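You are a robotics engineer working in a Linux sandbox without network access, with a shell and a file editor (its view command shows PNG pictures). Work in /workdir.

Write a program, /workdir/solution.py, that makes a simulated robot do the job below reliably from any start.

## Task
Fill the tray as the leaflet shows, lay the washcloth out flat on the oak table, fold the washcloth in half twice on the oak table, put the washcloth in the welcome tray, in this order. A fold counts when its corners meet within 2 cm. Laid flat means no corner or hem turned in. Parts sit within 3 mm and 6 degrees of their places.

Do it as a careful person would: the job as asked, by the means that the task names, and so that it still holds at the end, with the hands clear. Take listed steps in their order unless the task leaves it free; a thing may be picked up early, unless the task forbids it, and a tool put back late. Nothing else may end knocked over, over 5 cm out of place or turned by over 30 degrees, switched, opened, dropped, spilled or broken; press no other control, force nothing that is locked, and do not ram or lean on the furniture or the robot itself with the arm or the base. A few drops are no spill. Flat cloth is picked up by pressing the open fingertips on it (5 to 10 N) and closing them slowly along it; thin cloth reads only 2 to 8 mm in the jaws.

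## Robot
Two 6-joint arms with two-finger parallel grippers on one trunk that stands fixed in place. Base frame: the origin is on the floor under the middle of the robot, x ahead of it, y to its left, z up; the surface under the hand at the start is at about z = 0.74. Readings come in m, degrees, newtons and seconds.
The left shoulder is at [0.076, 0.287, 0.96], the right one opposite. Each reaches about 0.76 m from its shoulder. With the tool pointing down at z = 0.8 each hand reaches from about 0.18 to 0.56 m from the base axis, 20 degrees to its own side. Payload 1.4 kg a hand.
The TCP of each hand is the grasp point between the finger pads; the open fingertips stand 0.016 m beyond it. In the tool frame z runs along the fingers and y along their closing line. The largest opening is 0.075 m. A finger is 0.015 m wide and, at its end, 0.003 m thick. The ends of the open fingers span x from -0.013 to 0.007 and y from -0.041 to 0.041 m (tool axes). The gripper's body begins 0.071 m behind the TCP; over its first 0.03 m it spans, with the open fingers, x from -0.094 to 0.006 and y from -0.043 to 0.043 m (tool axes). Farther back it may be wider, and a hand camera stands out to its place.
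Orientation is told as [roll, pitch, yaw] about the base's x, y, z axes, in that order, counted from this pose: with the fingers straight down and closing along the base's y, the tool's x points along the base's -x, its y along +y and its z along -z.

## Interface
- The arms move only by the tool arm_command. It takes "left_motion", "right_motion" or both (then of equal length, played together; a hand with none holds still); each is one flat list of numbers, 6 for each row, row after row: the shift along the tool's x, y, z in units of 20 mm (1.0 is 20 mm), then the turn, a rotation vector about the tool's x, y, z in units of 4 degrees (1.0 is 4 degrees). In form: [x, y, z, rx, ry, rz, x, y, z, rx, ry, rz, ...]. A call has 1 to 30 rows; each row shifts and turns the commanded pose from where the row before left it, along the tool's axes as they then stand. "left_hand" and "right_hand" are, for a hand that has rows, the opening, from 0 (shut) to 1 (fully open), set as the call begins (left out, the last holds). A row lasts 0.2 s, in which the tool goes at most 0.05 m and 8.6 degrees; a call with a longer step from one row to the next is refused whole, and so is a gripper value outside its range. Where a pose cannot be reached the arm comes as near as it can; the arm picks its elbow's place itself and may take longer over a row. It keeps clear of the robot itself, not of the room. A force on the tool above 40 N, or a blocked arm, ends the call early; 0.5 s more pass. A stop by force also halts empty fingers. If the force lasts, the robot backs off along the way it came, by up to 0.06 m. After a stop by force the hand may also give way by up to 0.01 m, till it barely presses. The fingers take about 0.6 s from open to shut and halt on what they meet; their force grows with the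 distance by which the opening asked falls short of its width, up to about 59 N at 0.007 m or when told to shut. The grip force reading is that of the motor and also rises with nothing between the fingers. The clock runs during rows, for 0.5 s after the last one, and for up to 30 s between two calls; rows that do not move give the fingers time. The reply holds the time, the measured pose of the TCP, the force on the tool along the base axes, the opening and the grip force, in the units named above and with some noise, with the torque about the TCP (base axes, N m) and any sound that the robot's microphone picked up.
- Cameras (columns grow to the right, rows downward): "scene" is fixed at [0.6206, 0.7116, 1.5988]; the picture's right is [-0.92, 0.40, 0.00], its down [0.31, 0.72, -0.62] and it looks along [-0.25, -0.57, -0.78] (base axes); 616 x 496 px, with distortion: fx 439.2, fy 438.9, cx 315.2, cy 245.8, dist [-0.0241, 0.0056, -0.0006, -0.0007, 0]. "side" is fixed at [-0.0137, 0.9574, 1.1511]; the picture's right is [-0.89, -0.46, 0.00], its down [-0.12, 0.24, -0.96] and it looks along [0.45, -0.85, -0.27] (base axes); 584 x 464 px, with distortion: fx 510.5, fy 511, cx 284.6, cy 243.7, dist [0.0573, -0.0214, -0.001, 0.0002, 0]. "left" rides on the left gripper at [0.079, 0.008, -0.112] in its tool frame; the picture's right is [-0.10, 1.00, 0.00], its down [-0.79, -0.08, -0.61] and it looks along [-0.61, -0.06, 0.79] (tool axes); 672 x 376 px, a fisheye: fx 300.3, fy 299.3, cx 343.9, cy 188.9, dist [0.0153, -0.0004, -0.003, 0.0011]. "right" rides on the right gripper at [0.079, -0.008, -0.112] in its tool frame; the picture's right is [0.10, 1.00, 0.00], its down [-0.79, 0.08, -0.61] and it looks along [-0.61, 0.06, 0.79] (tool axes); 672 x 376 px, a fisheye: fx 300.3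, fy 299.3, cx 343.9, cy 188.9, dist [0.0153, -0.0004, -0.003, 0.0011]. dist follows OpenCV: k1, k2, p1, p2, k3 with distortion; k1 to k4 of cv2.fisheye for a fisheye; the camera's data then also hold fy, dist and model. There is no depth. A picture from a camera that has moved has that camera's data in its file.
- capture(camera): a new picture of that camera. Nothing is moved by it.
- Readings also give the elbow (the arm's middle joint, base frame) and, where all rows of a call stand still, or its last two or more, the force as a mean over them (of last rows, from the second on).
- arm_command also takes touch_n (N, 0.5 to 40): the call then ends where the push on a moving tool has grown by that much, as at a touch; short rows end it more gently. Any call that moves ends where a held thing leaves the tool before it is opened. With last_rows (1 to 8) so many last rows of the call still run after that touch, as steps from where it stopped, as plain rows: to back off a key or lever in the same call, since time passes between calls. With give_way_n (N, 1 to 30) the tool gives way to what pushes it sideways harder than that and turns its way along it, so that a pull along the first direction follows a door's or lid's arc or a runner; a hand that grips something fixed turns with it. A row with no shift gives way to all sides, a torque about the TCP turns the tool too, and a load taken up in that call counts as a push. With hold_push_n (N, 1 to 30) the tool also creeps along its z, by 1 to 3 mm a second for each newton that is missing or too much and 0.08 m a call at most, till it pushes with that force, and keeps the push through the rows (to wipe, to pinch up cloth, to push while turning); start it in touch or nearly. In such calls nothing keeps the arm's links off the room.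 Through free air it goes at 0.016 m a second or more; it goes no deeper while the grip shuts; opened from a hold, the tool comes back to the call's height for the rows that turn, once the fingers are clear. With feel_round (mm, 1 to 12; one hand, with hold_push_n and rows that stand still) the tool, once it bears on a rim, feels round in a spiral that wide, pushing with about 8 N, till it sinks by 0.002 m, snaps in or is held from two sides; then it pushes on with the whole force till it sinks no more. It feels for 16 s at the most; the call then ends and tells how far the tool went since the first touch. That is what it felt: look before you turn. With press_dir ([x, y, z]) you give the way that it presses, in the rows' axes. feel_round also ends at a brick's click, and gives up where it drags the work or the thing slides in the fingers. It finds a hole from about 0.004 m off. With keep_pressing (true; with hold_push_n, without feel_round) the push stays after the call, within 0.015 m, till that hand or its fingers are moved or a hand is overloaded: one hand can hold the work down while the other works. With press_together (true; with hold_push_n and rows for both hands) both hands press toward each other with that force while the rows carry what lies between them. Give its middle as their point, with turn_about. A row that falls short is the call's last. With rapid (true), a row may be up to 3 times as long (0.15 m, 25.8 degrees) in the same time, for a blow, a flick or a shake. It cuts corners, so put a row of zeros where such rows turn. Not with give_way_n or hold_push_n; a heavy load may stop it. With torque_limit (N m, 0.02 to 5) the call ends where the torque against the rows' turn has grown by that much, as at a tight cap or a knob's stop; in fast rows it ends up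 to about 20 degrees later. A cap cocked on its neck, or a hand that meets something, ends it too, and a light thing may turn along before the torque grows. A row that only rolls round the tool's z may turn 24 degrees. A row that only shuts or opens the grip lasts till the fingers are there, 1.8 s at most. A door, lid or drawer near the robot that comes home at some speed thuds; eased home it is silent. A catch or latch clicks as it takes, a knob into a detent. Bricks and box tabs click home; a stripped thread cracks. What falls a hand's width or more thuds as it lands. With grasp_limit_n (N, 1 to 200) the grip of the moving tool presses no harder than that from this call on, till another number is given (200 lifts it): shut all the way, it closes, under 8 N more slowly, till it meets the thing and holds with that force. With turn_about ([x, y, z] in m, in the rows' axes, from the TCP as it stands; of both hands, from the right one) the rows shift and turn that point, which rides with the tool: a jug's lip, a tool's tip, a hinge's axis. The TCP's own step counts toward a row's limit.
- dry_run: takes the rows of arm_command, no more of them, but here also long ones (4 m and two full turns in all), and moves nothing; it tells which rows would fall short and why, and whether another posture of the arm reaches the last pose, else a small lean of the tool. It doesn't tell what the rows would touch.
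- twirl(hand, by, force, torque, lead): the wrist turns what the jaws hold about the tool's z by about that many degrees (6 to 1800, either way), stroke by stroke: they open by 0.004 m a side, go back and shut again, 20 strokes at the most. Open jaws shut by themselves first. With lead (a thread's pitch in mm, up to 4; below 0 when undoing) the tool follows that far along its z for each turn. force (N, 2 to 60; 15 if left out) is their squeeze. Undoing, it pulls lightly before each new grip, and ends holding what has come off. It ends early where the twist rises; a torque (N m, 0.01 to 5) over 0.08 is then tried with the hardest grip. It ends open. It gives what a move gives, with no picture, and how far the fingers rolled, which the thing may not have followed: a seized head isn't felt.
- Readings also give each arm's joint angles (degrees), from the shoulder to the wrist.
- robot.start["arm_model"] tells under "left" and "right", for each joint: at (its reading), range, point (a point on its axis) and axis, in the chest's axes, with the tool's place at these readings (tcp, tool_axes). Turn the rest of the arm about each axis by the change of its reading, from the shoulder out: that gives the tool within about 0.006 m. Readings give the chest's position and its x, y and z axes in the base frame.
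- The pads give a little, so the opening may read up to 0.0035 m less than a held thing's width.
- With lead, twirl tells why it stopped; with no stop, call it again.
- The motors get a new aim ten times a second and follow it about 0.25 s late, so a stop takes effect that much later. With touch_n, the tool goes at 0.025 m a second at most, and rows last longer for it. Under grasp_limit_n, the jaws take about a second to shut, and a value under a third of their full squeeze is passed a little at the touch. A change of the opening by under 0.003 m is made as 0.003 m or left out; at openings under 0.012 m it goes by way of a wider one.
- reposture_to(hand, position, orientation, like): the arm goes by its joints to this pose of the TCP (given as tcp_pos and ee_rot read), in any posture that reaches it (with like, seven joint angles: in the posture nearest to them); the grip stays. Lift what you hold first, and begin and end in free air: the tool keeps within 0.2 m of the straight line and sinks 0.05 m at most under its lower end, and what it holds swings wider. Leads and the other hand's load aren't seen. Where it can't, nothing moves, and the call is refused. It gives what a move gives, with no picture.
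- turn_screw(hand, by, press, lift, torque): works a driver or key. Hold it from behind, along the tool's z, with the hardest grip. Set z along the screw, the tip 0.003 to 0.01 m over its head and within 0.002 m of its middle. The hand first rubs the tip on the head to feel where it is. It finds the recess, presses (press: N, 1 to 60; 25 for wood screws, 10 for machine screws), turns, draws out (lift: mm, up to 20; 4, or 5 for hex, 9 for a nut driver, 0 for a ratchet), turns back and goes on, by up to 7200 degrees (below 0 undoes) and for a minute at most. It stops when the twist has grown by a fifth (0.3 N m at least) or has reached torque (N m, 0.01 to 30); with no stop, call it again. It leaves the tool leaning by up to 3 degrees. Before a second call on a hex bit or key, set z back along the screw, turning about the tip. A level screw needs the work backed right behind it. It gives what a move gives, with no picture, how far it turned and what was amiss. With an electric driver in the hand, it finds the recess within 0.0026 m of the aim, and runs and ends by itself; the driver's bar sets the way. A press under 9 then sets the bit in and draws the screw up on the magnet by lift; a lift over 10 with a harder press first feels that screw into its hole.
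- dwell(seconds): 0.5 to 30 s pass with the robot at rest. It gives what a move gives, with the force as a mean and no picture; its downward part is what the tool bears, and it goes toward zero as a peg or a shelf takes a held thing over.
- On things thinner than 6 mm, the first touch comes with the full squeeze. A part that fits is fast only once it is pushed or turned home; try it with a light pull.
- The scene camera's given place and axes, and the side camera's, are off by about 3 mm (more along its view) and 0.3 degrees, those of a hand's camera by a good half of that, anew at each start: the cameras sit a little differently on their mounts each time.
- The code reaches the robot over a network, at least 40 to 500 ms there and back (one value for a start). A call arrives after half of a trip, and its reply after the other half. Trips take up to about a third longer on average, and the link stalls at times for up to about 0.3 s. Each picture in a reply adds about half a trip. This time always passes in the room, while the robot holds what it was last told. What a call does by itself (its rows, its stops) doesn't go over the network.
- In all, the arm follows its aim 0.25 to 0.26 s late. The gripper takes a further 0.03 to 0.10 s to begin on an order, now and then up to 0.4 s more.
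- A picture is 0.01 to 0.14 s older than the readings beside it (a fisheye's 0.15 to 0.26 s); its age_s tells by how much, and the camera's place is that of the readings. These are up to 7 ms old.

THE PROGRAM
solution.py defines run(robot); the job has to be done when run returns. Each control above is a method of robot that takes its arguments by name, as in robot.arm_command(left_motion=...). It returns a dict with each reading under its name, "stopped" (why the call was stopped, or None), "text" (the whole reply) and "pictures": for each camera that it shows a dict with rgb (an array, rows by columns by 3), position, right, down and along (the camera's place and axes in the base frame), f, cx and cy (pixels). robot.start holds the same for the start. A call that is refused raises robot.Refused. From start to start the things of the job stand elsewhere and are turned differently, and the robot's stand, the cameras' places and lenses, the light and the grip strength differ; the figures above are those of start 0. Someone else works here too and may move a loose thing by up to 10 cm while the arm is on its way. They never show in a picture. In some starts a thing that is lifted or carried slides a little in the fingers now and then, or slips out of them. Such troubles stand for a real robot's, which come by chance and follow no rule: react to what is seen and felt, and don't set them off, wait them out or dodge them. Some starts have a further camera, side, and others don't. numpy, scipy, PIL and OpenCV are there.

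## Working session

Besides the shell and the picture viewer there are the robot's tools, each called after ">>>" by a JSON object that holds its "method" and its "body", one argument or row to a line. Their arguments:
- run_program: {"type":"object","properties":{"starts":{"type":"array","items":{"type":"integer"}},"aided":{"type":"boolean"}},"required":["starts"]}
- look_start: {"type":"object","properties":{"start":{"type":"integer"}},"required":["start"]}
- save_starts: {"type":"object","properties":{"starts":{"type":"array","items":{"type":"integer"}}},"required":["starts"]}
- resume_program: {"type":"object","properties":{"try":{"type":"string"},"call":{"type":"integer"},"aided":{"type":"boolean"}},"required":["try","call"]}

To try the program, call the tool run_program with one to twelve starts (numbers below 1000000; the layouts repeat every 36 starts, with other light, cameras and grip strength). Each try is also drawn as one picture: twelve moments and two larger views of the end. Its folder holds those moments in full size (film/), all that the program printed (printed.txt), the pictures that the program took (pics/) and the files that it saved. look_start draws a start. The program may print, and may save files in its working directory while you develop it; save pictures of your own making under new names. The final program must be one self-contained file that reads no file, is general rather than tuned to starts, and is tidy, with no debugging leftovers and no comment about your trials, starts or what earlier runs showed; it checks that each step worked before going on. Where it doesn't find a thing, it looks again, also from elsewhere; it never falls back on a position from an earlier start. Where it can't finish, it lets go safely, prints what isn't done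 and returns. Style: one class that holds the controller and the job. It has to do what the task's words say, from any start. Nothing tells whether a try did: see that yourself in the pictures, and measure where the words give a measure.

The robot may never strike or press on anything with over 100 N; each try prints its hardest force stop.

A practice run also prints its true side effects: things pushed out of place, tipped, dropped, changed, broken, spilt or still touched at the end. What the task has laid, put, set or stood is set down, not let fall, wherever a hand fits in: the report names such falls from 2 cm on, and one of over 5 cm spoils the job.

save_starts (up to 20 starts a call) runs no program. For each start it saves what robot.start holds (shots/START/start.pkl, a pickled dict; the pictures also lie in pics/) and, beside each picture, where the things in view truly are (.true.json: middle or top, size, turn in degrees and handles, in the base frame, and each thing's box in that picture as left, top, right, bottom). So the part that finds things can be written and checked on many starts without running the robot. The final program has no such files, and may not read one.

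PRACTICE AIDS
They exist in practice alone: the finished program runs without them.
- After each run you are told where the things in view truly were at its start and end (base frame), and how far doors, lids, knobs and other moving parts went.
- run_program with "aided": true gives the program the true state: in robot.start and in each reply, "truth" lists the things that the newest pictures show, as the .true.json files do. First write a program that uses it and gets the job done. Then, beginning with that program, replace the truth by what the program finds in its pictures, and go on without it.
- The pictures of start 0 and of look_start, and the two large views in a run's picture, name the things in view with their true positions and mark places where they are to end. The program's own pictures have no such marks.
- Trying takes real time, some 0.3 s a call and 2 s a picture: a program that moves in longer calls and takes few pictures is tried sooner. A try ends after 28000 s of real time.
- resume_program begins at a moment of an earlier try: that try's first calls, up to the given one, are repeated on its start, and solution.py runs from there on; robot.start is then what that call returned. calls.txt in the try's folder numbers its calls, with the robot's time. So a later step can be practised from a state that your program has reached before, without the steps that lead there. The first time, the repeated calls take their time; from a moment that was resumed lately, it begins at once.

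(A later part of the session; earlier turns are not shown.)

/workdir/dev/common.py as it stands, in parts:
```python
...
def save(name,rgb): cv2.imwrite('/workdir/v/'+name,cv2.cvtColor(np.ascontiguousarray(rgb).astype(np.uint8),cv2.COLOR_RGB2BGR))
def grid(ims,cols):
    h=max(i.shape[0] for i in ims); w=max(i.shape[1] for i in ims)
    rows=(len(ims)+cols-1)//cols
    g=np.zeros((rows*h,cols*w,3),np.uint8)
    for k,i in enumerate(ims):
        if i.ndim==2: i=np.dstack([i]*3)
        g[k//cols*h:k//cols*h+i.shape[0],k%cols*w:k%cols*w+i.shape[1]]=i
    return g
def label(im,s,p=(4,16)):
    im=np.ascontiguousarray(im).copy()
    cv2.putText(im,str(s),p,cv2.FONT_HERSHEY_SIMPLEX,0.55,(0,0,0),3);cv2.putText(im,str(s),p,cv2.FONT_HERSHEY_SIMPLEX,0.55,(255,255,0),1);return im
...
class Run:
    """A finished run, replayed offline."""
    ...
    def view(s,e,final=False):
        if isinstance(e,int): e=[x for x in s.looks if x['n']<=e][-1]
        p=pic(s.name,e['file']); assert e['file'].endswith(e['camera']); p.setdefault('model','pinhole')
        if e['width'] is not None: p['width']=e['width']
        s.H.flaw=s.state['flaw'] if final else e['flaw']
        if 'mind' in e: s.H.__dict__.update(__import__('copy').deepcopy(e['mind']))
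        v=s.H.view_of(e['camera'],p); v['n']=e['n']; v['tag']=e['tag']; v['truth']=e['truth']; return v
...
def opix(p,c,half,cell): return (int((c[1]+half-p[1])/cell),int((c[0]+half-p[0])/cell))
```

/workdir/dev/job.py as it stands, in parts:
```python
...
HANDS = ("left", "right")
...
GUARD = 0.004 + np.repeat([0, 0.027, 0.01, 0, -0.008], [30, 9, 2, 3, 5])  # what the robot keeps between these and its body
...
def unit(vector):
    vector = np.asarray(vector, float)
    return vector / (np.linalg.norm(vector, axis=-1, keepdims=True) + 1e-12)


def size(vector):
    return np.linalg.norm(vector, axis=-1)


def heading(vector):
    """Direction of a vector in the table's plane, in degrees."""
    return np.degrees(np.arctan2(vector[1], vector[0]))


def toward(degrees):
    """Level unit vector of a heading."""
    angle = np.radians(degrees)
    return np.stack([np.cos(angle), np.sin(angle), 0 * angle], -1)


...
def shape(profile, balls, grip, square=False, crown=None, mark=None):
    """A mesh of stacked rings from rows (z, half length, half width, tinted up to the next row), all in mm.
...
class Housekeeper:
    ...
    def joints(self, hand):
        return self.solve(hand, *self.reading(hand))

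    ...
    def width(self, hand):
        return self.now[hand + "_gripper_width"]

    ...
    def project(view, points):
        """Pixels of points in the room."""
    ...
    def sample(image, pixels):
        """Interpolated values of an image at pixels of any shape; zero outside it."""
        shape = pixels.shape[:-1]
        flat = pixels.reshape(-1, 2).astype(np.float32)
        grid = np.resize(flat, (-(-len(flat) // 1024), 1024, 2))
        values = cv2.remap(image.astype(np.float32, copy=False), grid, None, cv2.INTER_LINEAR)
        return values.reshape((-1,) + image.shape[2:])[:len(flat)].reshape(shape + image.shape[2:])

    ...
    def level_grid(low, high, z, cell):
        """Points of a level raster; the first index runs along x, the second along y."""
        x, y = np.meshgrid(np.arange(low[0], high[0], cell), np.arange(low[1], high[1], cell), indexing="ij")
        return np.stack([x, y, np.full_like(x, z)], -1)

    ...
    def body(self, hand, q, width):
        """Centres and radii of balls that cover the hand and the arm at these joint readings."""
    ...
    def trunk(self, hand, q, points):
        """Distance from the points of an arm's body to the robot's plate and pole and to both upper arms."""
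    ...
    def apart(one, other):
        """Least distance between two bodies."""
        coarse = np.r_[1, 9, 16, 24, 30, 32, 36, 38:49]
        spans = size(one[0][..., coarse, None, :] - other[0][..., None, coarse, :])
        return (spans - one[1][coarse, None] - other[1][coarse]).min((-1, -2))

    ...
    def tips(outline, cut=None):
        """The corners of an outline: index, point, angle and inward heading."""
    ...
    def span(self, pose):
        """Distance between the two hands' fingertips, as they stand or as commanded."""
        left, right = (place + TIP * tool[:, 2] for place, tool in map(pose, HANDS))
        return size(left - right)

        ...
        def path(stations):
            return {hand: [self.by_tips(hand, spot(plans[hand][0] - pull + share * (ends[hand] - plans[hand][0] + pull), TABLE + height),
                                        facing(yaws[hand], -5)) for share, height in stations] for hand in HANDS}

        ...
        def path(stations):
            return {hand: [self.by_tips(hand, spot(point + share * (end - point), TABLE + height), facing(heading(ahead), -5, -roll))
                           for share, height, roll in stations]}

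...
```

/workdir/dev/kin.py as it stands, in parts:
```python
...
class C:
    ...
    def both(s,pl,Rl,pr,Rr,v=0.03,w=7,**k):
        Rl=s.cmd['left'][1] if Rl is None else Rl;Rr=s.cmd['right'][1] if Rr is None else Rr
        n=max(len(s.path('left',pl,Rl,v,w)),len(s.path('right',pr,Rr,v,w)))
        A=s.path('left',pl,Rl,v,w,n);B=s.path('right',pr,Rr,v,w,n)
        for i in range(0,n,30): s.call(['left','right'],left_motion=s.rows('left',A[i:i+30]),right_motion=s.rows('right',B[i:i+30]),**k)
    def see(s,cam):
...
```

```bash
cd /workdir/dev; cat > cv.py <<'E'
# cloth views: python3 cv.py RUN[,RUN..] -> ortho mosaics at each report with an outline
import sys
from common import *
import job as jb
ims=[]; cols=0
rows=[]
for name in sys.argv[1].split(','):
    R=Run(name); H=R.H; row=[]
    for e in R.log:
        if 'outline' in e and (len(sys.argv)<3 or e['report'] in sys.argv[2].split(',')):
            vs=[R.view(n) for n in e['cloth_views']]
            c=e['outline'].mean(0); half=.2; cell=.0016
            g=H.level_grid((c[0]-half,c[1]-half),(c[0]+half-1e-9,c[1]+half-1e-9),.744,cell)[::-1,::-1]
            acc=0;w=1e-12
            for v in vs:
                px=H.project(v,g); k=(H.sample(v['free'],px)>.99)*jb.unit(v['place']-g)[...,2]**16
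                acc=acc+k[...,None]*H.sample(v['rgb'],px); w=w+k
            im=np.ascontiguousarray((acc/w[...,None]).clip(0,255).astype(np.uint8))
            for p in e['outline'][::2]: im[min(max(opix(p,c,half,cell)[1],0),im.shape[0]-1),min(max(opix(p,c,half,cell)[0],0),im.shape[1]-1)]=(0,255,0)
            for t in H.tips(e['outline']): cv2.line(im,opix(t['point'],c,half,cell),opix(t['point']+.02*jb.toward(t['inward']),c,half,cell),(0,0,255),1)
            for k,p in enumerate(e['corners']): cv2.circle(im,opix(p,c,half,cell),4,(255,255,0),1)
            row.append(label(im,f"{name.split('start')[-1]}:{e['n']} {e['report']}"))
    rows.append(row)
cols=min(max(len(r) for r in rows),6)
for r in rows: ims+=r+[np.zeros((1,1,3),np.uint8)]*(-len(r)%cols)
save('a.png',grid(ims,cols))
E
python3 cv.py 022_start0,022_start1,022_start4,022_start7,022_start8
```

```text
(no output)
```

View /workdir/v/a.png

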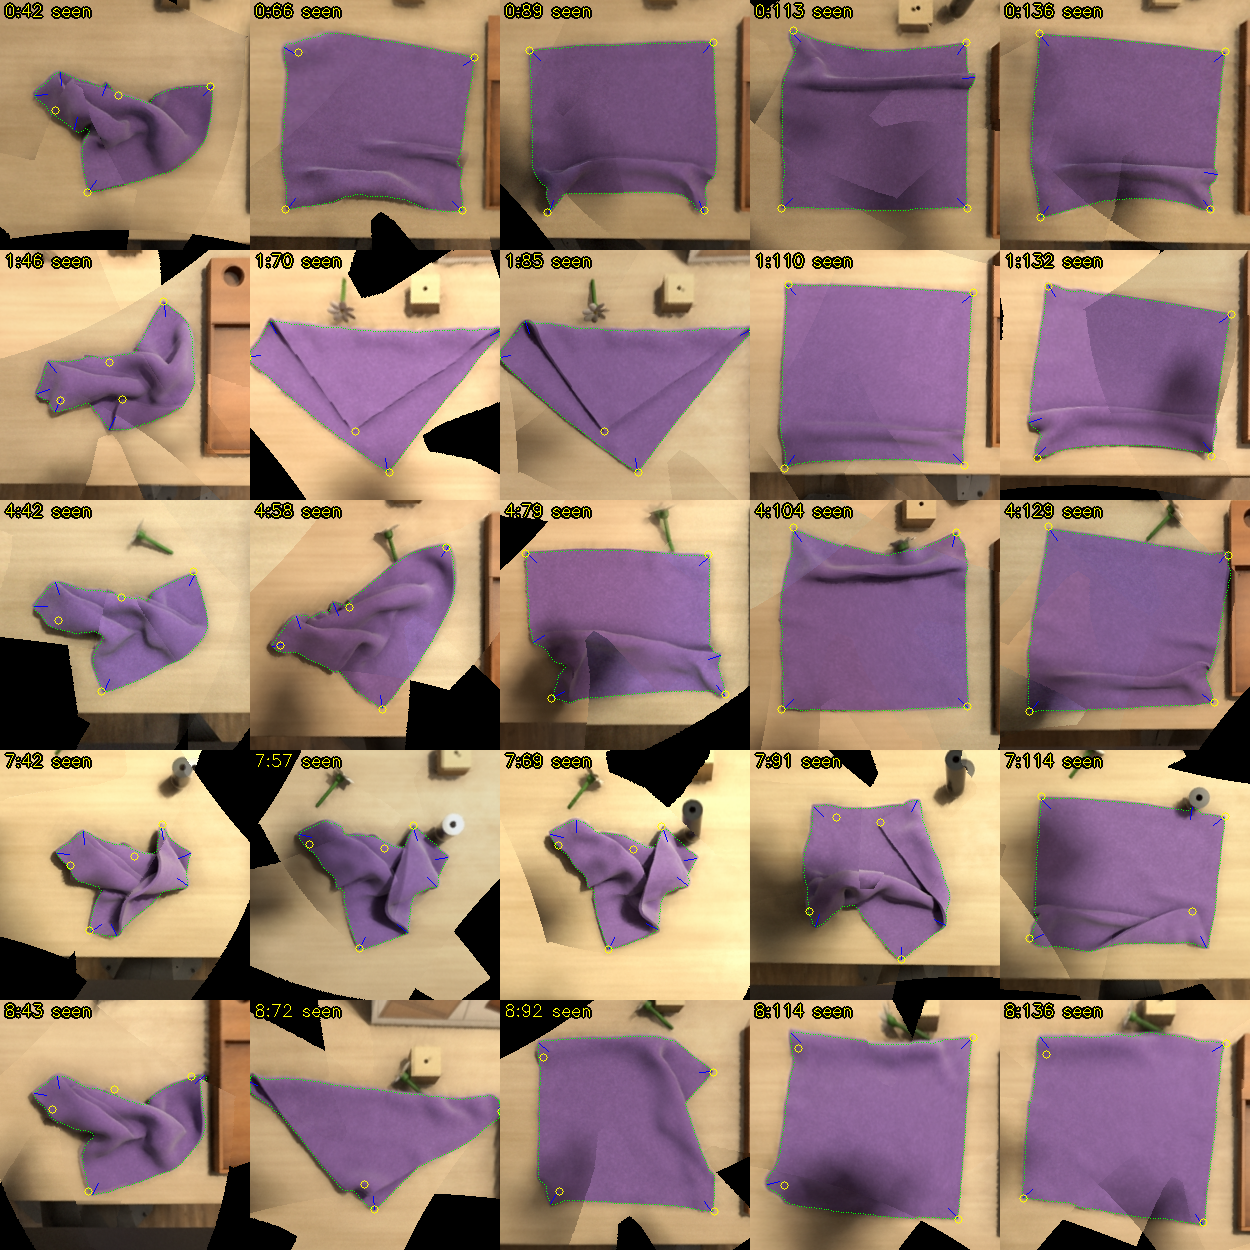

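```bash
cd /workdir/runs; for s in 9 12 19 28 34 2; do echo "== $s"; grep -v hems 022_start$s/notes.txt | cut -c1-200; done; cd ../dev; python3 cv.py 022_start17,022_start19,022_start28,022_start34,022_start2
```

```text
== 9
[37 t=74] edge 0.172 -0.2034 [0.3735 0.0633 0.74  ]
[42 t=97] seen False open 0.23 area 0.2287 [[310, 171, 3], [362, 88, 3], [445, 16, 7], [214, 107, 12]]
[42 t=97] spread -1 [(array([0.214, 0.101]), 13, -30), (array([0.441, 0.013]), 138, 0)]
[45 t=112] the right arm was stopped on its way
== 12
[37 t=81] edge 0.228 -0.204 [0.4045 0.1658 0.74  ]
[45 t=113] seen False open 0.35 area 0.3391 [[396, 276, 3], [455, 192, 3], [536, 80, 28], [300, 178, 3]]
[45 t=113] spread -1 [(array([0.303, 0.177]), -15, -45), (array([0.532, 0.086]), 47, -22)]
== 19
[37 t=79] edge 0.162 -0.2023 [0.3735 0.1105 0.74  ]
[43 t=108] seen False open 0.25 area 0.2332 [[382, 260, 3], [385, 159, 3], [433, 66, 5], [295, 241, 16]]
[43 t=108] spread 1 [(array([0.365, 0.276]), 114, 30), (array([0.425, 0.072]), -32, -45)]
[48 t=122] a straight move is beyond the right arm
[57 t=135] seen False open 0.25 area 0.2348 [[382, 260, 3], [385, 159, 3], [433, 66, 5], [295, 241, 16]]
[57 t=135] spread -1 [(array([0.26 , 0.217]), 24, -15), (array([0.431, 0.067]), 134, 30)]
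[65 t=156] pinched [6.6, 2.6]
[67 t=161] taut 0.1811
[69 t=169] the washcloth is no longer held as it was: row 19 (row 19: the arm would meet the other arm; short by 0.006 m and 3.0 degrees)
[80 t=191] seen False open 0.68 area 0.6689 [[407, 246, 3], [441, -2, 3], [254, -41, 4], [279, 228, 11]]
[80 t=191] spread -1 [(array([0.23 , 0.235]), -37, -45), (array([ 0.253, -0.041]), 87, 45)]
[88 t=207] pinched [5.1000000000000005, 4.2]
[92 t=214] taut 0.2553
[103 t=242] seen False open 0.86 area 0.8339 [[425, 303, 3], [485, 13, 3], [243, -33, 5], [160, 232, 8]]
[103 t=242] spread 1 [(array([0.422, 0.299]), 59, 45), (array([0.481, 0.014]), 115, 105)]
[111 t=262] pinched [4.4, 3.7]
[115 t=270] taut 0.2606
[125 t=291] seen False open 0.93 area 0.908 [[558, 261, 4], [533, -32, 3], [276, -25, 4], [267, 272, 9]]
[125 t=291] spread -1 [(array([0.267, 0.272]), -46, -45), (array([ 0.279, -0.024]), 46, 45)]
[133 t=306] pinched [3.3, 4.2]
[137 t=313] taut 0.2606
== 28
[37 t=74] edge 0.284 -0.2015 [0.4605 0.03   0.74  ]
[46 t=112] seen False open 0.35 area 0.3367 [[386, 65, 3], [458, -11, 4], [534, -130, 20], [307, -35, 3]]
[46 t=112] spread -1 [(array([ 0.309, -0.036]), -15, -45), (array([ 0.53, -0.13]), 122, 0)]
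[55 t=138] pinched [4.0, 5.0]
[59 t=147] taut 0.2343
[72 t=178] seen False open 0.81 area 0.8038 [[527, 130, 6], [588, -138, 5], [300, -112, 3], [323, 173, 3]]
[72 t=178] spread -1 [(array([0.325, 0.169]), -53, -45), (array([ 0.3  , -0.108]), 38, 45)]
[80 t=193] pinched [4.0, 4.3]
[84 t=201] taut 0.2556
[95 t=229] seen False open 0.84 area 0.8299 [[563, 173, 7], [580, -121, 3], [311, -108, 3], [312, 173, 14]]
[95 t=229] spread 1 [(array([0.558, 0.173]), 50, 45), (array([ 0.575, -0.118]), -28, -30)]
[104 t=250] pinched [4.0, 4.3]
[107 t=256] taut 0.2416
[120 t=284] seen False open 0.87 area 0.8608 [[623, 161, 8], [613, -113, 3], [349, -141, 3], [388, 149, 3]]
[120 t=284] spread -1 [(array([0.363, 0.16 ]), -50, -45), (array([ 0.349, -0.137]), 46, 45)]
[128 t=298] pinched [5.0, 4.3]
[131 t=305] taut 0.2418
[144 t=343] seen False open 0.87 area 0.8434 [[544, 203, 4], [593, -90, 4], [304, -108, 8], [344, 148, 3]]
[144 t=343] spread 1 [(array([0.542, 0.201]), 50, 45), (array([ 0.585, -0.087]), 5, 0)]
== 34
[37 t=82] edge 0.23 -0.2023 [0.4065 0.03   0.74  ]
[44 t=114] seen False open 0.26 area 0.24 [[361, 151, 3], [369, 50, 3], [421, -49, 3], [281, 130, 13]]
[44 t=114] spread -1 [(array([0.243, 0.11 ]), 16, -15), (array([ 0.414, -0.052]), 138, 30)]
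[52 t=134] pinched [6.1000000000000005, 4.1000000000000005]
[54 t=141] taut 0.1987
[67 t=182] seen False open 0.77 area 0.7489 [[439, 215, 8], [524, -69, 3], [237, -95, 7], [293, 150, 11]]
[67 t=182] spread 1 [(array([0.442, 0.211]), 60, 45), (array([ 0.524, -0.068]), -31, -45)]
[75 t=206] pinched [4.1000000000000005, 5.4]
[79 t=215] taut 0.255
[90 t=247] seen True open 0.98 area 0.9531 [[569, 177, 12], [587, -110, 3], [302, -126, 6], [281, 167, 11]]
[98 t=264] pinched [3.7, 3.7]
[99 t=264] pinched open 0.92 area  [[553, 188, 7], [579, -110, 3], [318, -123, 20], [299, 169, 24]]
[101 t=268] far corner left [0.5079 0.1866 0.744 ]
[102 t=268] far corner right [ 0.5385 -0.1091  0.744 ]
[104 t=272] over open 0.49 area  [[507, 188, 7], [536, -109, 4], [500, -104, 23], [475, 180, 24]]
== 2
[37 t=74] edge 0.176 -0.2035 [0.3735 0.03   0.74  ]
[43 t=102] seen False open 0.34 area 0.3317 [[354, 77, 3], [408, -3, 3], [492, -112, 3], [249, -20, 3]]
[43 t=102] spread -1 [(array([ 0.252, -0.02 ]), -60, -90), (array([ 0.49 , -0.114]), 122, 0)]
[51 t=123] pinched [4.3, 6.3]
[54 t=130] taut 0.2348
[56 t=137] the washcloth is no longer held as it was: row 19 (row 19: the arm would meet the robot's body; short by 0.009 m and 0.0 degrees)
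[67 t=153] seen False open 0.96 area 0.9534 [[437, 177, 3], [502, -102, 3], [218, -127, 3], [191, 162, 3]]
[67 t=153] spread 1 [(array([0.448, 0.197]), 58, 45), (array([ 0.498, -0.1  ]), -41, -45)]
[76 t=173] pinched [4.7, 3.4]
[80 t=180] taut 0.2581
[95 t=214] seen False open 0.89 area 0.858 [[508, 175, 3], [548, -107, 3], [260, -92, 4], [314, 182, 3]]
[95 t=214] spread 1 [(array([ 0.547, -0.106]), -36, 45), (array([ 0.261, -0.092]), -76, 15)]
```

View /workdir/v/a.png

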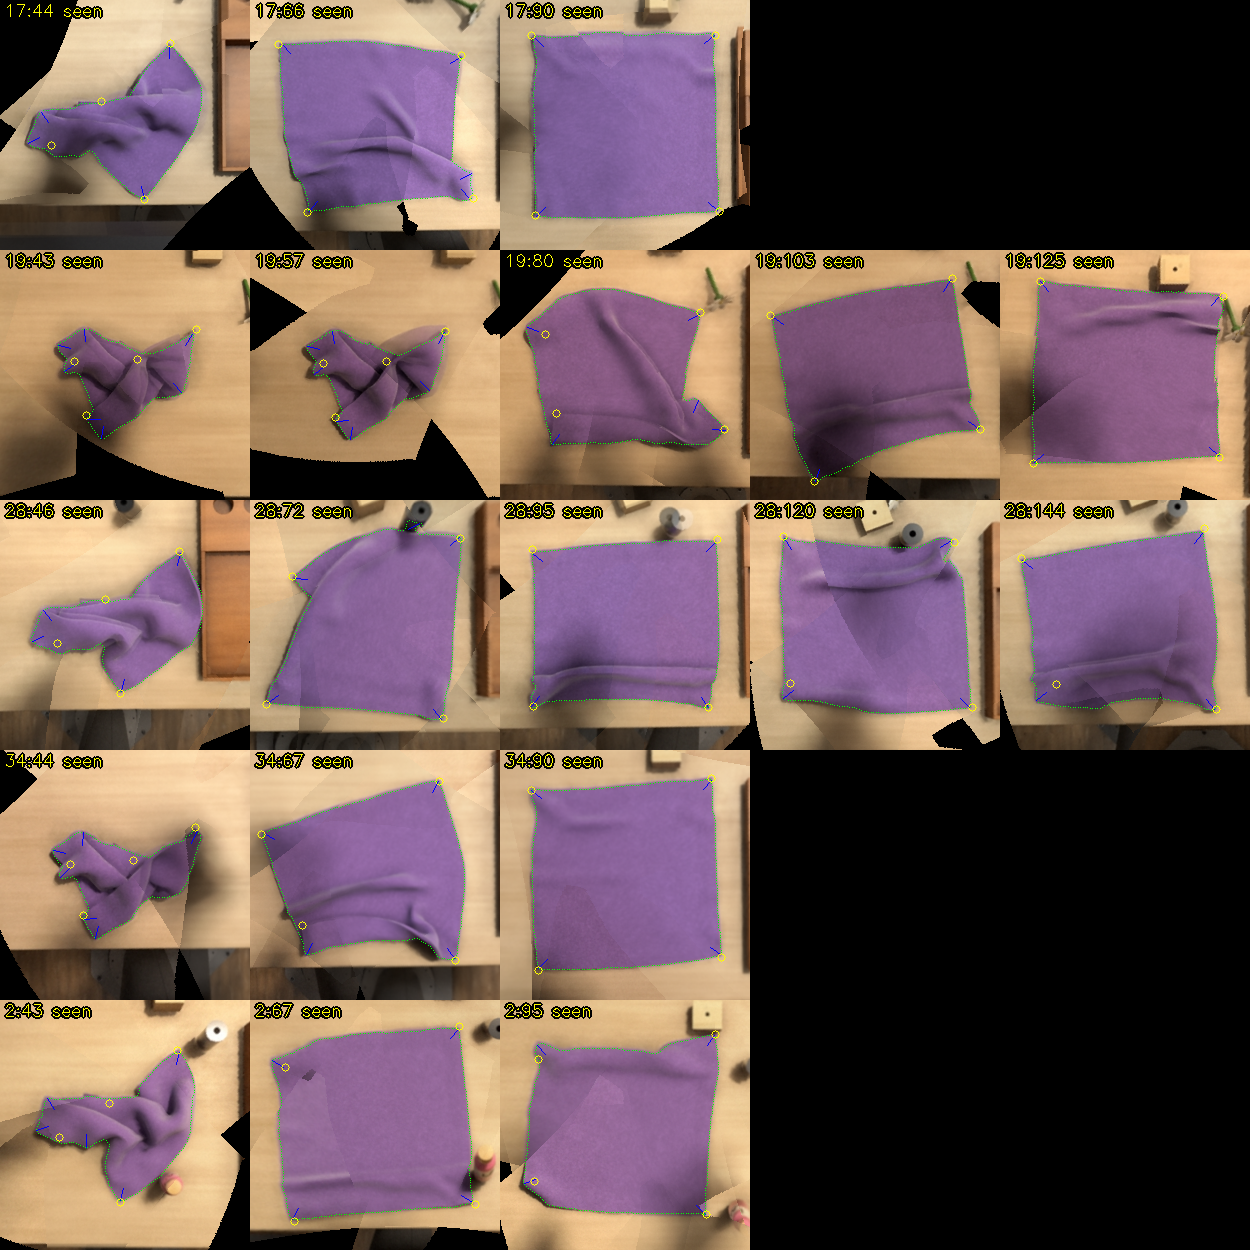

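```bash
cd /workdir/dev; cat > lg.py <<'E'
import sys
from common import *
import job as jb
R=Run(sys.argv[1]); a,b=int(sys.argv[2]),int(sys.argv[3])
for e in R.log:
    if a<=e['n']<=b:
        r=e.get('reply',{})
        s=f"{e['n']} {e['kind'][:4]} t={r.get('t',0):.1f} "
        if e['kind']=='arm_command':
            s+=f"rows {[len(e['args'].get(h+'_motion',[]))//6 for h in jb.HANDS]} "
            for h in jb.HANDS:
                if h+'_motion' in e['args'] and 'pose' in e:
                    p,T=e['pose'][h]; tip=p+.016*T[:,2]-[0,0,.74]
                    s+=f"{h[0]} tip {(tip*1000).round().astype(int)} z{T[:,2].round(2)} yaw {jb.heading(-T[:,0]):.0f} w {r[h+'_gripper_width']*1000:.1f} F{np.round(r[h+'_ft_force']).astype(int)} "
            s+=str(r.get('stopped') or '')+str([v for k,v in r.items() if 'reach' in k] or '')+str(e.get('error',''))
        else: s+=e.get('camera','')
        print(s)
E
python3 lg.py 022_start19 84 103; python3 lg.py 022_start9 42 48; python3 lg.py 022_start12 46 53;  python3 lg.py 022_start2 54 58; python3 ov.py 022_start1:74,75 ; cp ../v/a.png ../v/b.png; cat ov.py
```

```text
84 capt t=0.0 right
85 arm_ t=200.9 rows [6, 6] l tip [251 223  16] z[-0.08  0.06 -1.  ] yaw -37 w 60.1 F[ 0 -1  1] r tip [259 -15  16] z[-0.    0.09 -1.  ] yaw 86 w 59.6 F[0 0 2] 
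86 arm_ t=202.3 rows [4, 4] l tip [254 222  -1] z[-0.07  0.06 -1.  ] yaw -37 w 60.1 F[0 1 4] r tip [255 -20  -1] z[-0.01  0.07 -1.  ] yaw 86 w 59.6 F[-1  0  7] 
87 arm_ t=205.2 rows [2, 2] l tip [252 220  -1] z[-0.08  0.05 -1.  ] yaw -37 w 5.1 F[-1  0  5] r tip [259 -19  -1] z[ 0.    0.08 -1.  ] yaw 86 w 4.2 F[1 1 5] 
88 arm_ t=206.6 rows [4, 4] l tip [251 221  15] z[-0.09  0.05 -0.99] yaw -37 w 5.1 F[ 0  0 -1] r tip [258 -19  15] z[-0.01  0.08 -1.  ] yaw 86 w 4.2 F[ 0 -1  0] 
89 arm_ t=210.6 rows [16, 16] l tip [380 221 325] z[ 0.35 -0.12 -0.93] yaw -47 w 5.1 F[ 2 -2  1] r tip [383  -1 322] z[ 0.37  0.28 -0.88] yaw 47 w 4.2 F[-3 -2 -4] 
90 arm_ t=211.6 rows [2, 2] l tip [382 228 325] z[ 0.35 -0.12 -0.93] yaw -47 w 5.1 F[0 0 0] r tip [384  -9 323] z[ 0.38  0.28 -0.88] yaw 47 w 4.2 F[1 2 0] 
91 arm_ t=212.7 rows [2, 2] l tip [380 236 326] z[ 0.35 -0.12 -0.93] yaw -47 w 5.1 F[ 0 -2  1] r tip [384 -16 323] z[ 0.38  0.29 -0.88] yaw 47 w 4.2 F[1 2 1] 
92 arm_ t=214.0 rows [3, 3] l tip [379 239 326] z[ 0.35 -0.15 -0.93] yaw -48 w 5.1 F[ 1 -2  1] r tip [385 -18 328] z[ 0.33  0.29 -0.9 ] yaw 47 w 4.2 F[-1  2 -1] 
93 arm_ t=217.1 rows [12, 12] l tip [520 230 307] z[ 0.44 -0.13 -0.89] yaw -49 w 4.8 F[-2  0 -1] r tip [525 -16 307] z[ 0.57  0.4  -0.72] yaw 50 w 4.2 F[0 0 0] 
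94 arm_ t=221.8 rows [20, 20] l tip [242 237   9] z[ 0.    0.09 -1.  ] yaw -45 w 4.8 F[0 1 0] r tip [247 -12   8] z[-0.1   0.01 -1.  ] yaw 45 w 4.2 F[-3 -2  1] 
95 arm_ t=223.2 rows [1, 1] l tip [240 240   9] z[-0.01  0.11 -0.99] yaw -45 w 60.3 F[-1  0  0] r tip [246 -14   8] z[-0.11 -0.   -0.99] yaw 44 w 60.1 F[0 0 1] 
96 arm_ t=225.5 rows [8, 8] l tip [239 241 107] z[-0.02  0.11 -0.99] yaw -45 w 60.3 F[ 0  0 -2] r tip [245 -18 102] z[-0.12 -0.02 -0.99] yaw 44 w 60.1 F[ 0  0 -1] 
97 arm_ t=228.8 rows [13, 0] l tip [245 492 259] z[ 0.11  0.08 -0.99] yaw 44 w 60.3 F[-1  0 -2] 
98 arm_ t=231.8 rows [0, 12] r tip [364  91 314] z[-0.01  0.61 -0.79] yaw -28 w 75.0 F[-2 -2 -1] 
99 capt t=0.0 right
100 arm_ t=236.2 rows [0, 17] r tip [ 239 -490  256] z[ 0.06 -0.06 -1.  ] yaw -45 w 75.0 F[ 2 -1  1] 
101 arm_ t=241.7 rows [24, 0] l tip [369  95 237] z[ 0.4   0.19 -0.9 ] yaw -127 w 75.0 F[-2  2  0] 
102 capt t=0.0 left
103 capt t=0.0 scene
42 capt t=0.0 scene
43 arm_ t=102.9 rows [0, 19] r tip [ 249 -500  259] z[ 0.13 -0.12 -0.98] yaw -42 w 75.1 F[-2  3 -2] 
44 arm_ t=105.9 rows [12, 0] l tip [234 101 114] z[-0.25 -0.06 -0.97] yaw 13 w 60.0 F[0 1 0] 
45 arm_ t=111.5 rows [0, 25] r tip [422  11 118] z[-0.22  0.29 -0.93] yaw 138 w 60.0 F[-1  0  0] ['row 25 (row 25: the arm would meet the other arm; short by 0.004 m and 1.0 degrees)']
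46 arm_ t=112.3 rows [1, 0] l tip [234 101 113] z[-0.25 -0.06 -0.97] yaw 13 w 60.0 F[1 0 1] 
47 arm_ t=113.1 rows [0, 1] r tip [422  10 118] z[-0.22  0.29 -0.93] yaw 138 w 60.0 F[-2 -1  0] 
48 arm_ t=113.8 rows [0, 1] r tip [422  10 118] z[-0.22  0.29 -0.93] yaw 138 w 60.0 F[-2 -2  0] ['row 1 (row 1: the arm would meet the other arm; short by 0.021 m and 5.0 degrees)']
46 arm_ t=118.7 rows [17, 0] l tip [324 171 113] z[ 0.16 -0.04 -0.99] yaw -15 w 60.0 F[ 1 -1 -2] 
47 arm_ t=123.5 rows [0, 20] r tip [510  91 117] z[ 0.34  0.43 -0.84] yaw 44 w 60.0 F[-6 -4  0] 
48 capt t=0.0 left
49 capt t=0.0 right
50 arm_ t=126.1 rows [6, 6] l tip [324 172  16] z[ 0.17 -0.04 -0.98] yaw -15 w 60.0 F[-1  0  2] r tip [530  96  19] z[ 0.34  0.37 -0.86] yaw 46 w 60.0 F[3 1 0] 
51 arm_ t=127.6 rows [4, 4] l tip [321 173   3] z[ 0.17 -0.04 -0.98] yaw -15 w 60.0 F[0 0 8] r tip [525  92   1] z[ 0.32  0.35 -0.88] yaw 46 w 60.0 F[-1 -1  9] 
52 arm_ t=133.5 rows [2, 2] l tip [321 174   3] z[ 0.16 -0.04 -0.99] yaw -15 w 4.5 F[0 1 9] r tip [517 103   2] z[ 0.3   0.38 -0.88] yaw 46 w 3.5 F[-2  2  9] 
53 arm_ t=0.0 rows [4, 4] row 1 steps farther than a row can; nothing moved
54 arm_ t=129.7 rows [2, 2] l tip [379 149 327] z[ 0.27 -0.35 -0.9 ] yaw -94 w 4.3 F[ 1 -2  1] r tip [377 -88 328] z[ 0.38  0.14 -0.91] yaw -1 w 4.7 F[1 2 0] 
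55 arm_ t=132.7 rows [12, 12] l tip [519 145 308] z[ 0.34 -0.38 -0.86] yaw -96 w 4.3 F[-2  0 -1] r tip [521 -85 309] z[ 0.52  0.2  -0.83] yaw -4 w 4.7 F[-1  1 -2] 
56 arm_ t=137.2 rows [19, 19] l tip [247 144  10] z[ 0.02 -0.19 -0.98] yaw -90 w 4.3 F[-1  1  2] r tip [247 -83  17] z[ 0.18  0.02 -0.98] yaw 1 w 4.7 F[1 0 0] ["row 19 (row 19: the arm would meet the robot's body; short by 0.009 m and 0.0 degrees)"]
57 arm_ t=138.0 rows [1, 1] l tip [246 146   9] z[ 0.01 -0.19 -0.98] yaw -90 w 4.3 F[0 0 1] r tip [247 -83  18] z[ 0.18  0.02 -0.98] yaw 1 w 4.7 F[0 0 1] ["row 1 (row 1: the arm would meet the robot's body; short by 0.006 m and 0.0 degrees)"]
58 arm_ t=139.1 rows [1, 1] l tip [243 148  10] z[ 0.01 -0.18 -0.98] yaw -90 w 60.3 F[ 0 -1 -2] r tip [246 -84  16] z[ 0.17  0.01 -0.98] yaw 0 w 60.5 F[1 0 0] 
from common import *
import sys, job as jb
from job import *
def overlay(H,v,name,poses,k=2,half=(90,90),text=''):
    c=H.project(v,poses[0][0]+poses[0][1]@PARTS[name]['balls'][:,:3].mean(0)).astype(int)
    x0=int(np.clip(c[0]-half[0],0,672-2*half[0])); y0=int(np.clip(c[1]-half[1],0,376-2*half[1]))
    rgb=v['rgb']*np.where(v['free'],1,.8)[...,None]
    im=cv2.resize(rgb[y0:y0+2*half[1],x0:x0+2*half[0]].astype(np.uint8),None,fx=k,fy=k,interpolation=cv2.INTER_CUBIC)
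    for (p,a),col in zip(poses,[(255,0,0),(0,255,0),(0,0,255)]):
        pts,n,l=H.outline(v,name,p,a)[:3]
        for q in H.project(v,pts[l>0]) if (l>0).any() else []: cv2.circle(im,(int((q[0]-x0+.5)*k),int((q[1]-y0+.5)*k)),1,col,-1)
    return label(im,f"{v['n']} {text}")
ims=[]; cols=5
for a in sys.argv[1:]:
    if a.isdigit(): cols=int(a); continue
    run,ns,*nm=a.split(':'); R=Run(run); H=R.H
    for n in ns.split(','):
        v=R.view(int(n)); H.now={h+'_gripper_width':v['width'] for h in HANDS}
        name=nm[0] if nm else v['tag'].split(' ',1)[1]
        if H.load and H.load['hand']==v['camera']:
            before=H.load_pose(*v['tool']); p,a,m=H.fit_load([v])
        elif name in H.things:
            before=H.things[name]['place'],H.things[name]['axes']; p,a,m=H.fit_part([v],name,*before,H.resting(name,before[1]),(12,6,4,2.5,2))
        else:
            ims.append(label(cv2.resize(v['rgb'][:,148:524],(360,360)),v['n'])); continue
        ims.append(overlay(H,v,name,[before,(p,a)],text=f'{m:.2f}'))
save('a.png',grid(ims,cols))Traceback (most recent call last):
  File "/workdir/dev/ov.py", line 19, in <module>
    name=nm[0] if nm else v['tag'].split(' ',1)[1]
                          ~~~~~~~~~~~~~~~~~~~~~^^^
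IndexError: list index out of range
```

```bash
cd /workdir/dev; cat > t40.py <<'E'
import sys
from common import *
import job as jb
from job import *
for d in sorted(glob.glob('/workdir/runs/02[0-9]_start*')):
    try: R=Run(os.path.basename(d))
    except Exception as ex: continue
    H=R.H; least=(1,None)
    for e in R.log:
        r=e.get('reply',{})
        if e['kind']!='arm_command' or 'left_tcp_pos' not in r: continue
        H.now=r; why=[v for k,v in r.items() if 'reach' in k]
        B={h:H.body(h,H.joints(h),H.width(h)) for h in HANDS}
        gap=H.apart(B['left'],B['right'])
        if why:
            D=size(B['left'][0][:,None]-B['right'][0])-B['left'][1][:,None]-B['right'][1]
            tr={h:(H.trunk(h,H.joints(h),B[h][0])-GUARD-B[h][1]) for h in HANDS}
            print(R.name,e['n'],f'{gap:.3f}',np.unravel_index(D.argmin(),D.shape),{h:(round(t.min(),3),int(t.argmin())) for h,t in tr.items()},why[0][8:70])
        elif gap<least[0]: least=(gap,e['n'])
    if least[0]<0.07: print('   ok',R.name,least)
E
python3 t40.py | sed 's/np.int64//g; s/np.float64//g'
```

```text
   ok 021_start1 ((0.060628142881785266), 185)
021_start10 23 0.139 ((48), (44)) {'left': ((-0.064), 43), 'right': ((0.07), 43)} row 23: the arm would meet the other arm; short by 0.009 m and
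021_start12 78 0.022 ((11), (46)) {'left': ((-0.006), 32), 'right': ((0.196), 43)} ow 1: the arm would meet the other arm; short by 0.004 m and 0
021_start12 207 0.051 ((18), (11)) {'left': ((0.188), 44), 'right': ((0.212), 43)} row 26: the arm would meet the other arm; short by 0.013 m and
   ok 021_start12 ((0.021871014425959873), 76)
   ok 021_start14 ((0.037725376972034465), 224)
   ok 021_start17 ((0.03811617382641501), 192)
021_start19 74 0.059 ((30), (45)) {'left': ((0.026), 30), 'right': ((0.184), 43)} ow 1: the arm would meet the other arm; short by 0.005 m and 0
   ok 021_start19 ((0.04964881572544249), 191)
021_start2 23 0.130 ((30), (43)) {'left': ((-0.042), 36), 'right': ((0.078), 43)} row 16: the arm would meet the other arm; short by 0.006 m and
   ok 021_start28 ((0.05016038402383595), 80)
   ok 021_start32 ((0.03016987241630452), 212)
   ok 021_start34 ((0.06453759893302656), 204)
   ok 021_start6 ((0.055112085267817856), 192)
   ok 022_start0 ((0.03164228186721829), 102)
   ok 022_start1 ((0.043479148149012235), 145)
   ok 022_start17 ((0.03172966795563112), 79)
022_start19 69 0.039 ((30), (32)) {'left': ((0.013), 43), 'right': ((0.013), 43)} row 19: the arm would meet the other arm; short by 0.006 m and
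   ok 022_start19 ((0.04479294853104271), 70)
022_start2 56 0.110 ((32), (35)) {'left': ((0.009), 33), 'right': ((-0.013), 43)} row 19: the arm would meet the robot's body; short by 0.009 m 
022_start2 57 0.112 ((32), (35)) {'left': ((0.008), 36), 'right': ((-0.013), 43)} ow 1: the arm would meet the robot's body; short by 0.006 m an
   ok 022_start2 ((0.04770873310512421), 82)
   ok 022_start28 ((0.05890273675226315), 49)
   ok 022_start34 ((0.03840352611080108), 81)
   ok 022_start4 ((0.04447424125566523), 93)
022_start7 82 0.035 ((30), (32)) {'left': ((0.033), 43), 'right': ((0.023), 43)} row 17: the arm would meet the other arm; short by 0.015 m and
022_start7 83 0.034 ((30), (32)) {'left': ((0.026), 43), 'right': ((0.015), 43)} ow 1: the arm would meet the other arm; short by 0.004 m and 0
022_start7 85 0.037 ((30), (32)) {'left': ((0.035), 43), 'right': ((0.015), 43)} ow 2: the arm would meet the other arm; short by 0.012 m and 0
   ok 022_start7 ((0.035546915188150535), 84)
022_start8 124 0.023 ((48), (45)) {'left': ((0.015), 48), 'right': ((0.157), 40)} ow 3: the arm would meet the other arm; short by 0.013 m and 5
   ok 022_start8 ((0.025959577658642485), 125)
022_start9 45 0.059 ((40), (30)) {'left': ((0.057), 2), 'right': ((0.169), 40)} row 25: the arm would meet the other arm; short by 0.004 m and
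022_start9 48 0.060 ((40), (30)) {'left': ((0.057), 2), 'right': ((0.169), 40)} ow 1: the arm would meet the other arm; short by 0.021 m and 5
   ok 022_start9 ((0.05969932660083559), 47)
```

```bash
cd /workdir/dev; cat > t41.py <<'E'
import sys
from common import *
import job as jb
from job import *
ims=[]
for a in sys.argv[1:]:
    run,ns=a.split(':'); R=Run(run); H=R.H
    for n in ns.split(','):
        v=R.view(int(n)); ims.append(label(v['rgb'],f"{run[-7:]} {v['n']} {v['camera']}"))
save('a.png',grid(ims,2))
E
python3 lg.py 022_start1 70 76;python3 lg.py 022_start7 57 62; python3 t41.py 022_start1:74,75 022_start7:60,61
```

```text
70 capt t=0.0 scene
71 arm_ t=197.4 rows [0, 15] r tip [ 252 -495  259] z[ 0.12 -0.1  -0.99] yaw -49 w 75.1 F[ 0 -1  0] 
72 arm_ t=201.3 rows [14, 0] l tip [419  71 116] z[ 0.08  0.01 -1.  ] yaw 8 w 59.9 F[-1  0  1] 
73 arm_ t=205.8 rows [0, 17] r tip [618 -95 115] z[ 0.29  0.49 -0.82] yaw 70 w 59.9 F[-8 -2 -1] 
74 capt t=0.0 left
75 capt t=0.0 right
76 arm_ t=208.6 rows [1, 0] l tip [419  72 116] z[ 0.08  0.01 -1.  ] yaw 8 w 59.9 F[0 0 0] 
57 capt t=0.0 scene
58 arm_ t=126.8 rows [7, 0] l tip [443 125 114] z[-0.02 -0.09 -1.  ] yaw -105 w 59.5 F[ 1 -1  0] 
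59 arm_ t=130.4 rows [0, 15] r tip [305  -7 118] z[ 0.3   0.4  -0.86] yaw 53 w 60.0 F[-1 -2  0] 
60 capt t=0.0 left
61 capt t=0.0 right
62 arm_ t=131.4 rows [1, 0] l tip [442 125 113] z[-0.02 -0.08 -1.  ] yaw -105 w 59.5 F[0 0 0] 
```

View /workdir/v/a.png

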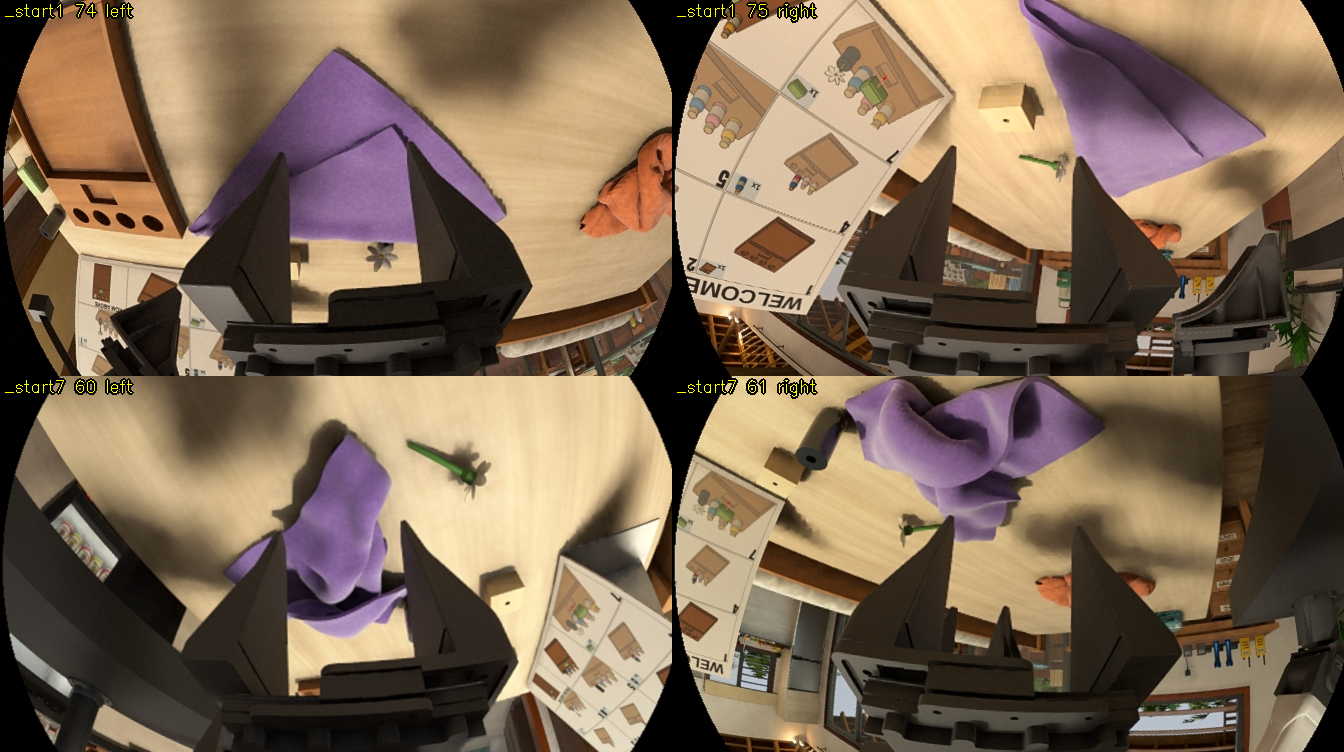

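```bash
cd /workdir/dev; cat > t42.py <<'E'
import sys
from common import *
import job as jb
from job import *
for d in sorted(glob.glob(f'/workdir/runs/{sys.argv[1]}_start*')):
    R=Run(os.path.basename(d)); H=R.H; seq=[]
    for e in R.log:
        r=e.get('reply',{})
        if e['kind']=='arm_command' and 'pose' in e and 'left_motion' in e['args'] and 'right_motion' in e['args'] and e['pose']['left'][0][2]>1.03:
            H.now=r; H.aim=e['aim']; seq.append(f"{H.span(H.goal)*1000:.0f}/{H.span(H.pose)*1000:.0f}")
        elif seq: print(R.name[4:],e['n'],' '.join(seq)); seq=[]
E
python3 t42.py 022
```

```text
start0 57 209/204 229/225 249/242 269/247 245/241
start0 78 220/215 240/224 222/217
start0 102 220/225 240/238 260/245 243/237
start0 126 220/219 240/235 260/245 243/241
start0 150 220/227 240/243 260/250 280/255 253/246
start1 64 213/219 233/234 253/254 273/273 293/293 313/309 333/325 353/339 337/325
start1 99 220/220 240/237 260/253 280/258 256/250
start1 123 220/221 240/237 260/245 243/239
start1 145 220/225 240/241 260/247 245/241
start17 57 207/207 227/219 247/224 222/218
start17 79 220/225 240/238 260/242 240/236
start19 69 181/174 201/183 181/167
start19 94 220/221 240/237 260/252 280/257 255/247
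start19 117 220/226 240/241 260/257 280/263 261/255
start19 139 220/218 240/234 260/255 280/263 261/257
start2 56 210/209 230/228 250/237 235/231
start2 82 220/227 240/246 260/255 280/260 258/253
start28 61 197/196 217/214 237/231 257/236 234/229
start28 86 220/216 240/237 260/251 280/258 256/248
start28 109 220/224 240/237 260/244 242/237
start28 133 220/217 240/236 260/244 242/236
start34 56 195/192 215/201 199/193
start34 81 220/222 240/241 260/251 280/257 255/248
start4 70 220/220 240/228 226/223
start4 93 220/227 240/242 260/248 280/256 254/250
start4 118 220/219 240/238 260/258 280/264 262/256
start4 142 220/219 240/230 260/235 233/226
start7 82 184/176 204/191 189/181
start7 106 211/214 231/233 251/245 271/254 252/246
start7 128 220/222 240/229 260/234 233/226
start8 64 220/222 240/241 260/262 280/281 300/300 320/319 340/339 360/358 380/375 400/389 420/401 399/392
start8 84 220/219 240/226 224/222
start8 106 220/223 240/242 260/253 280/258 256/251
```

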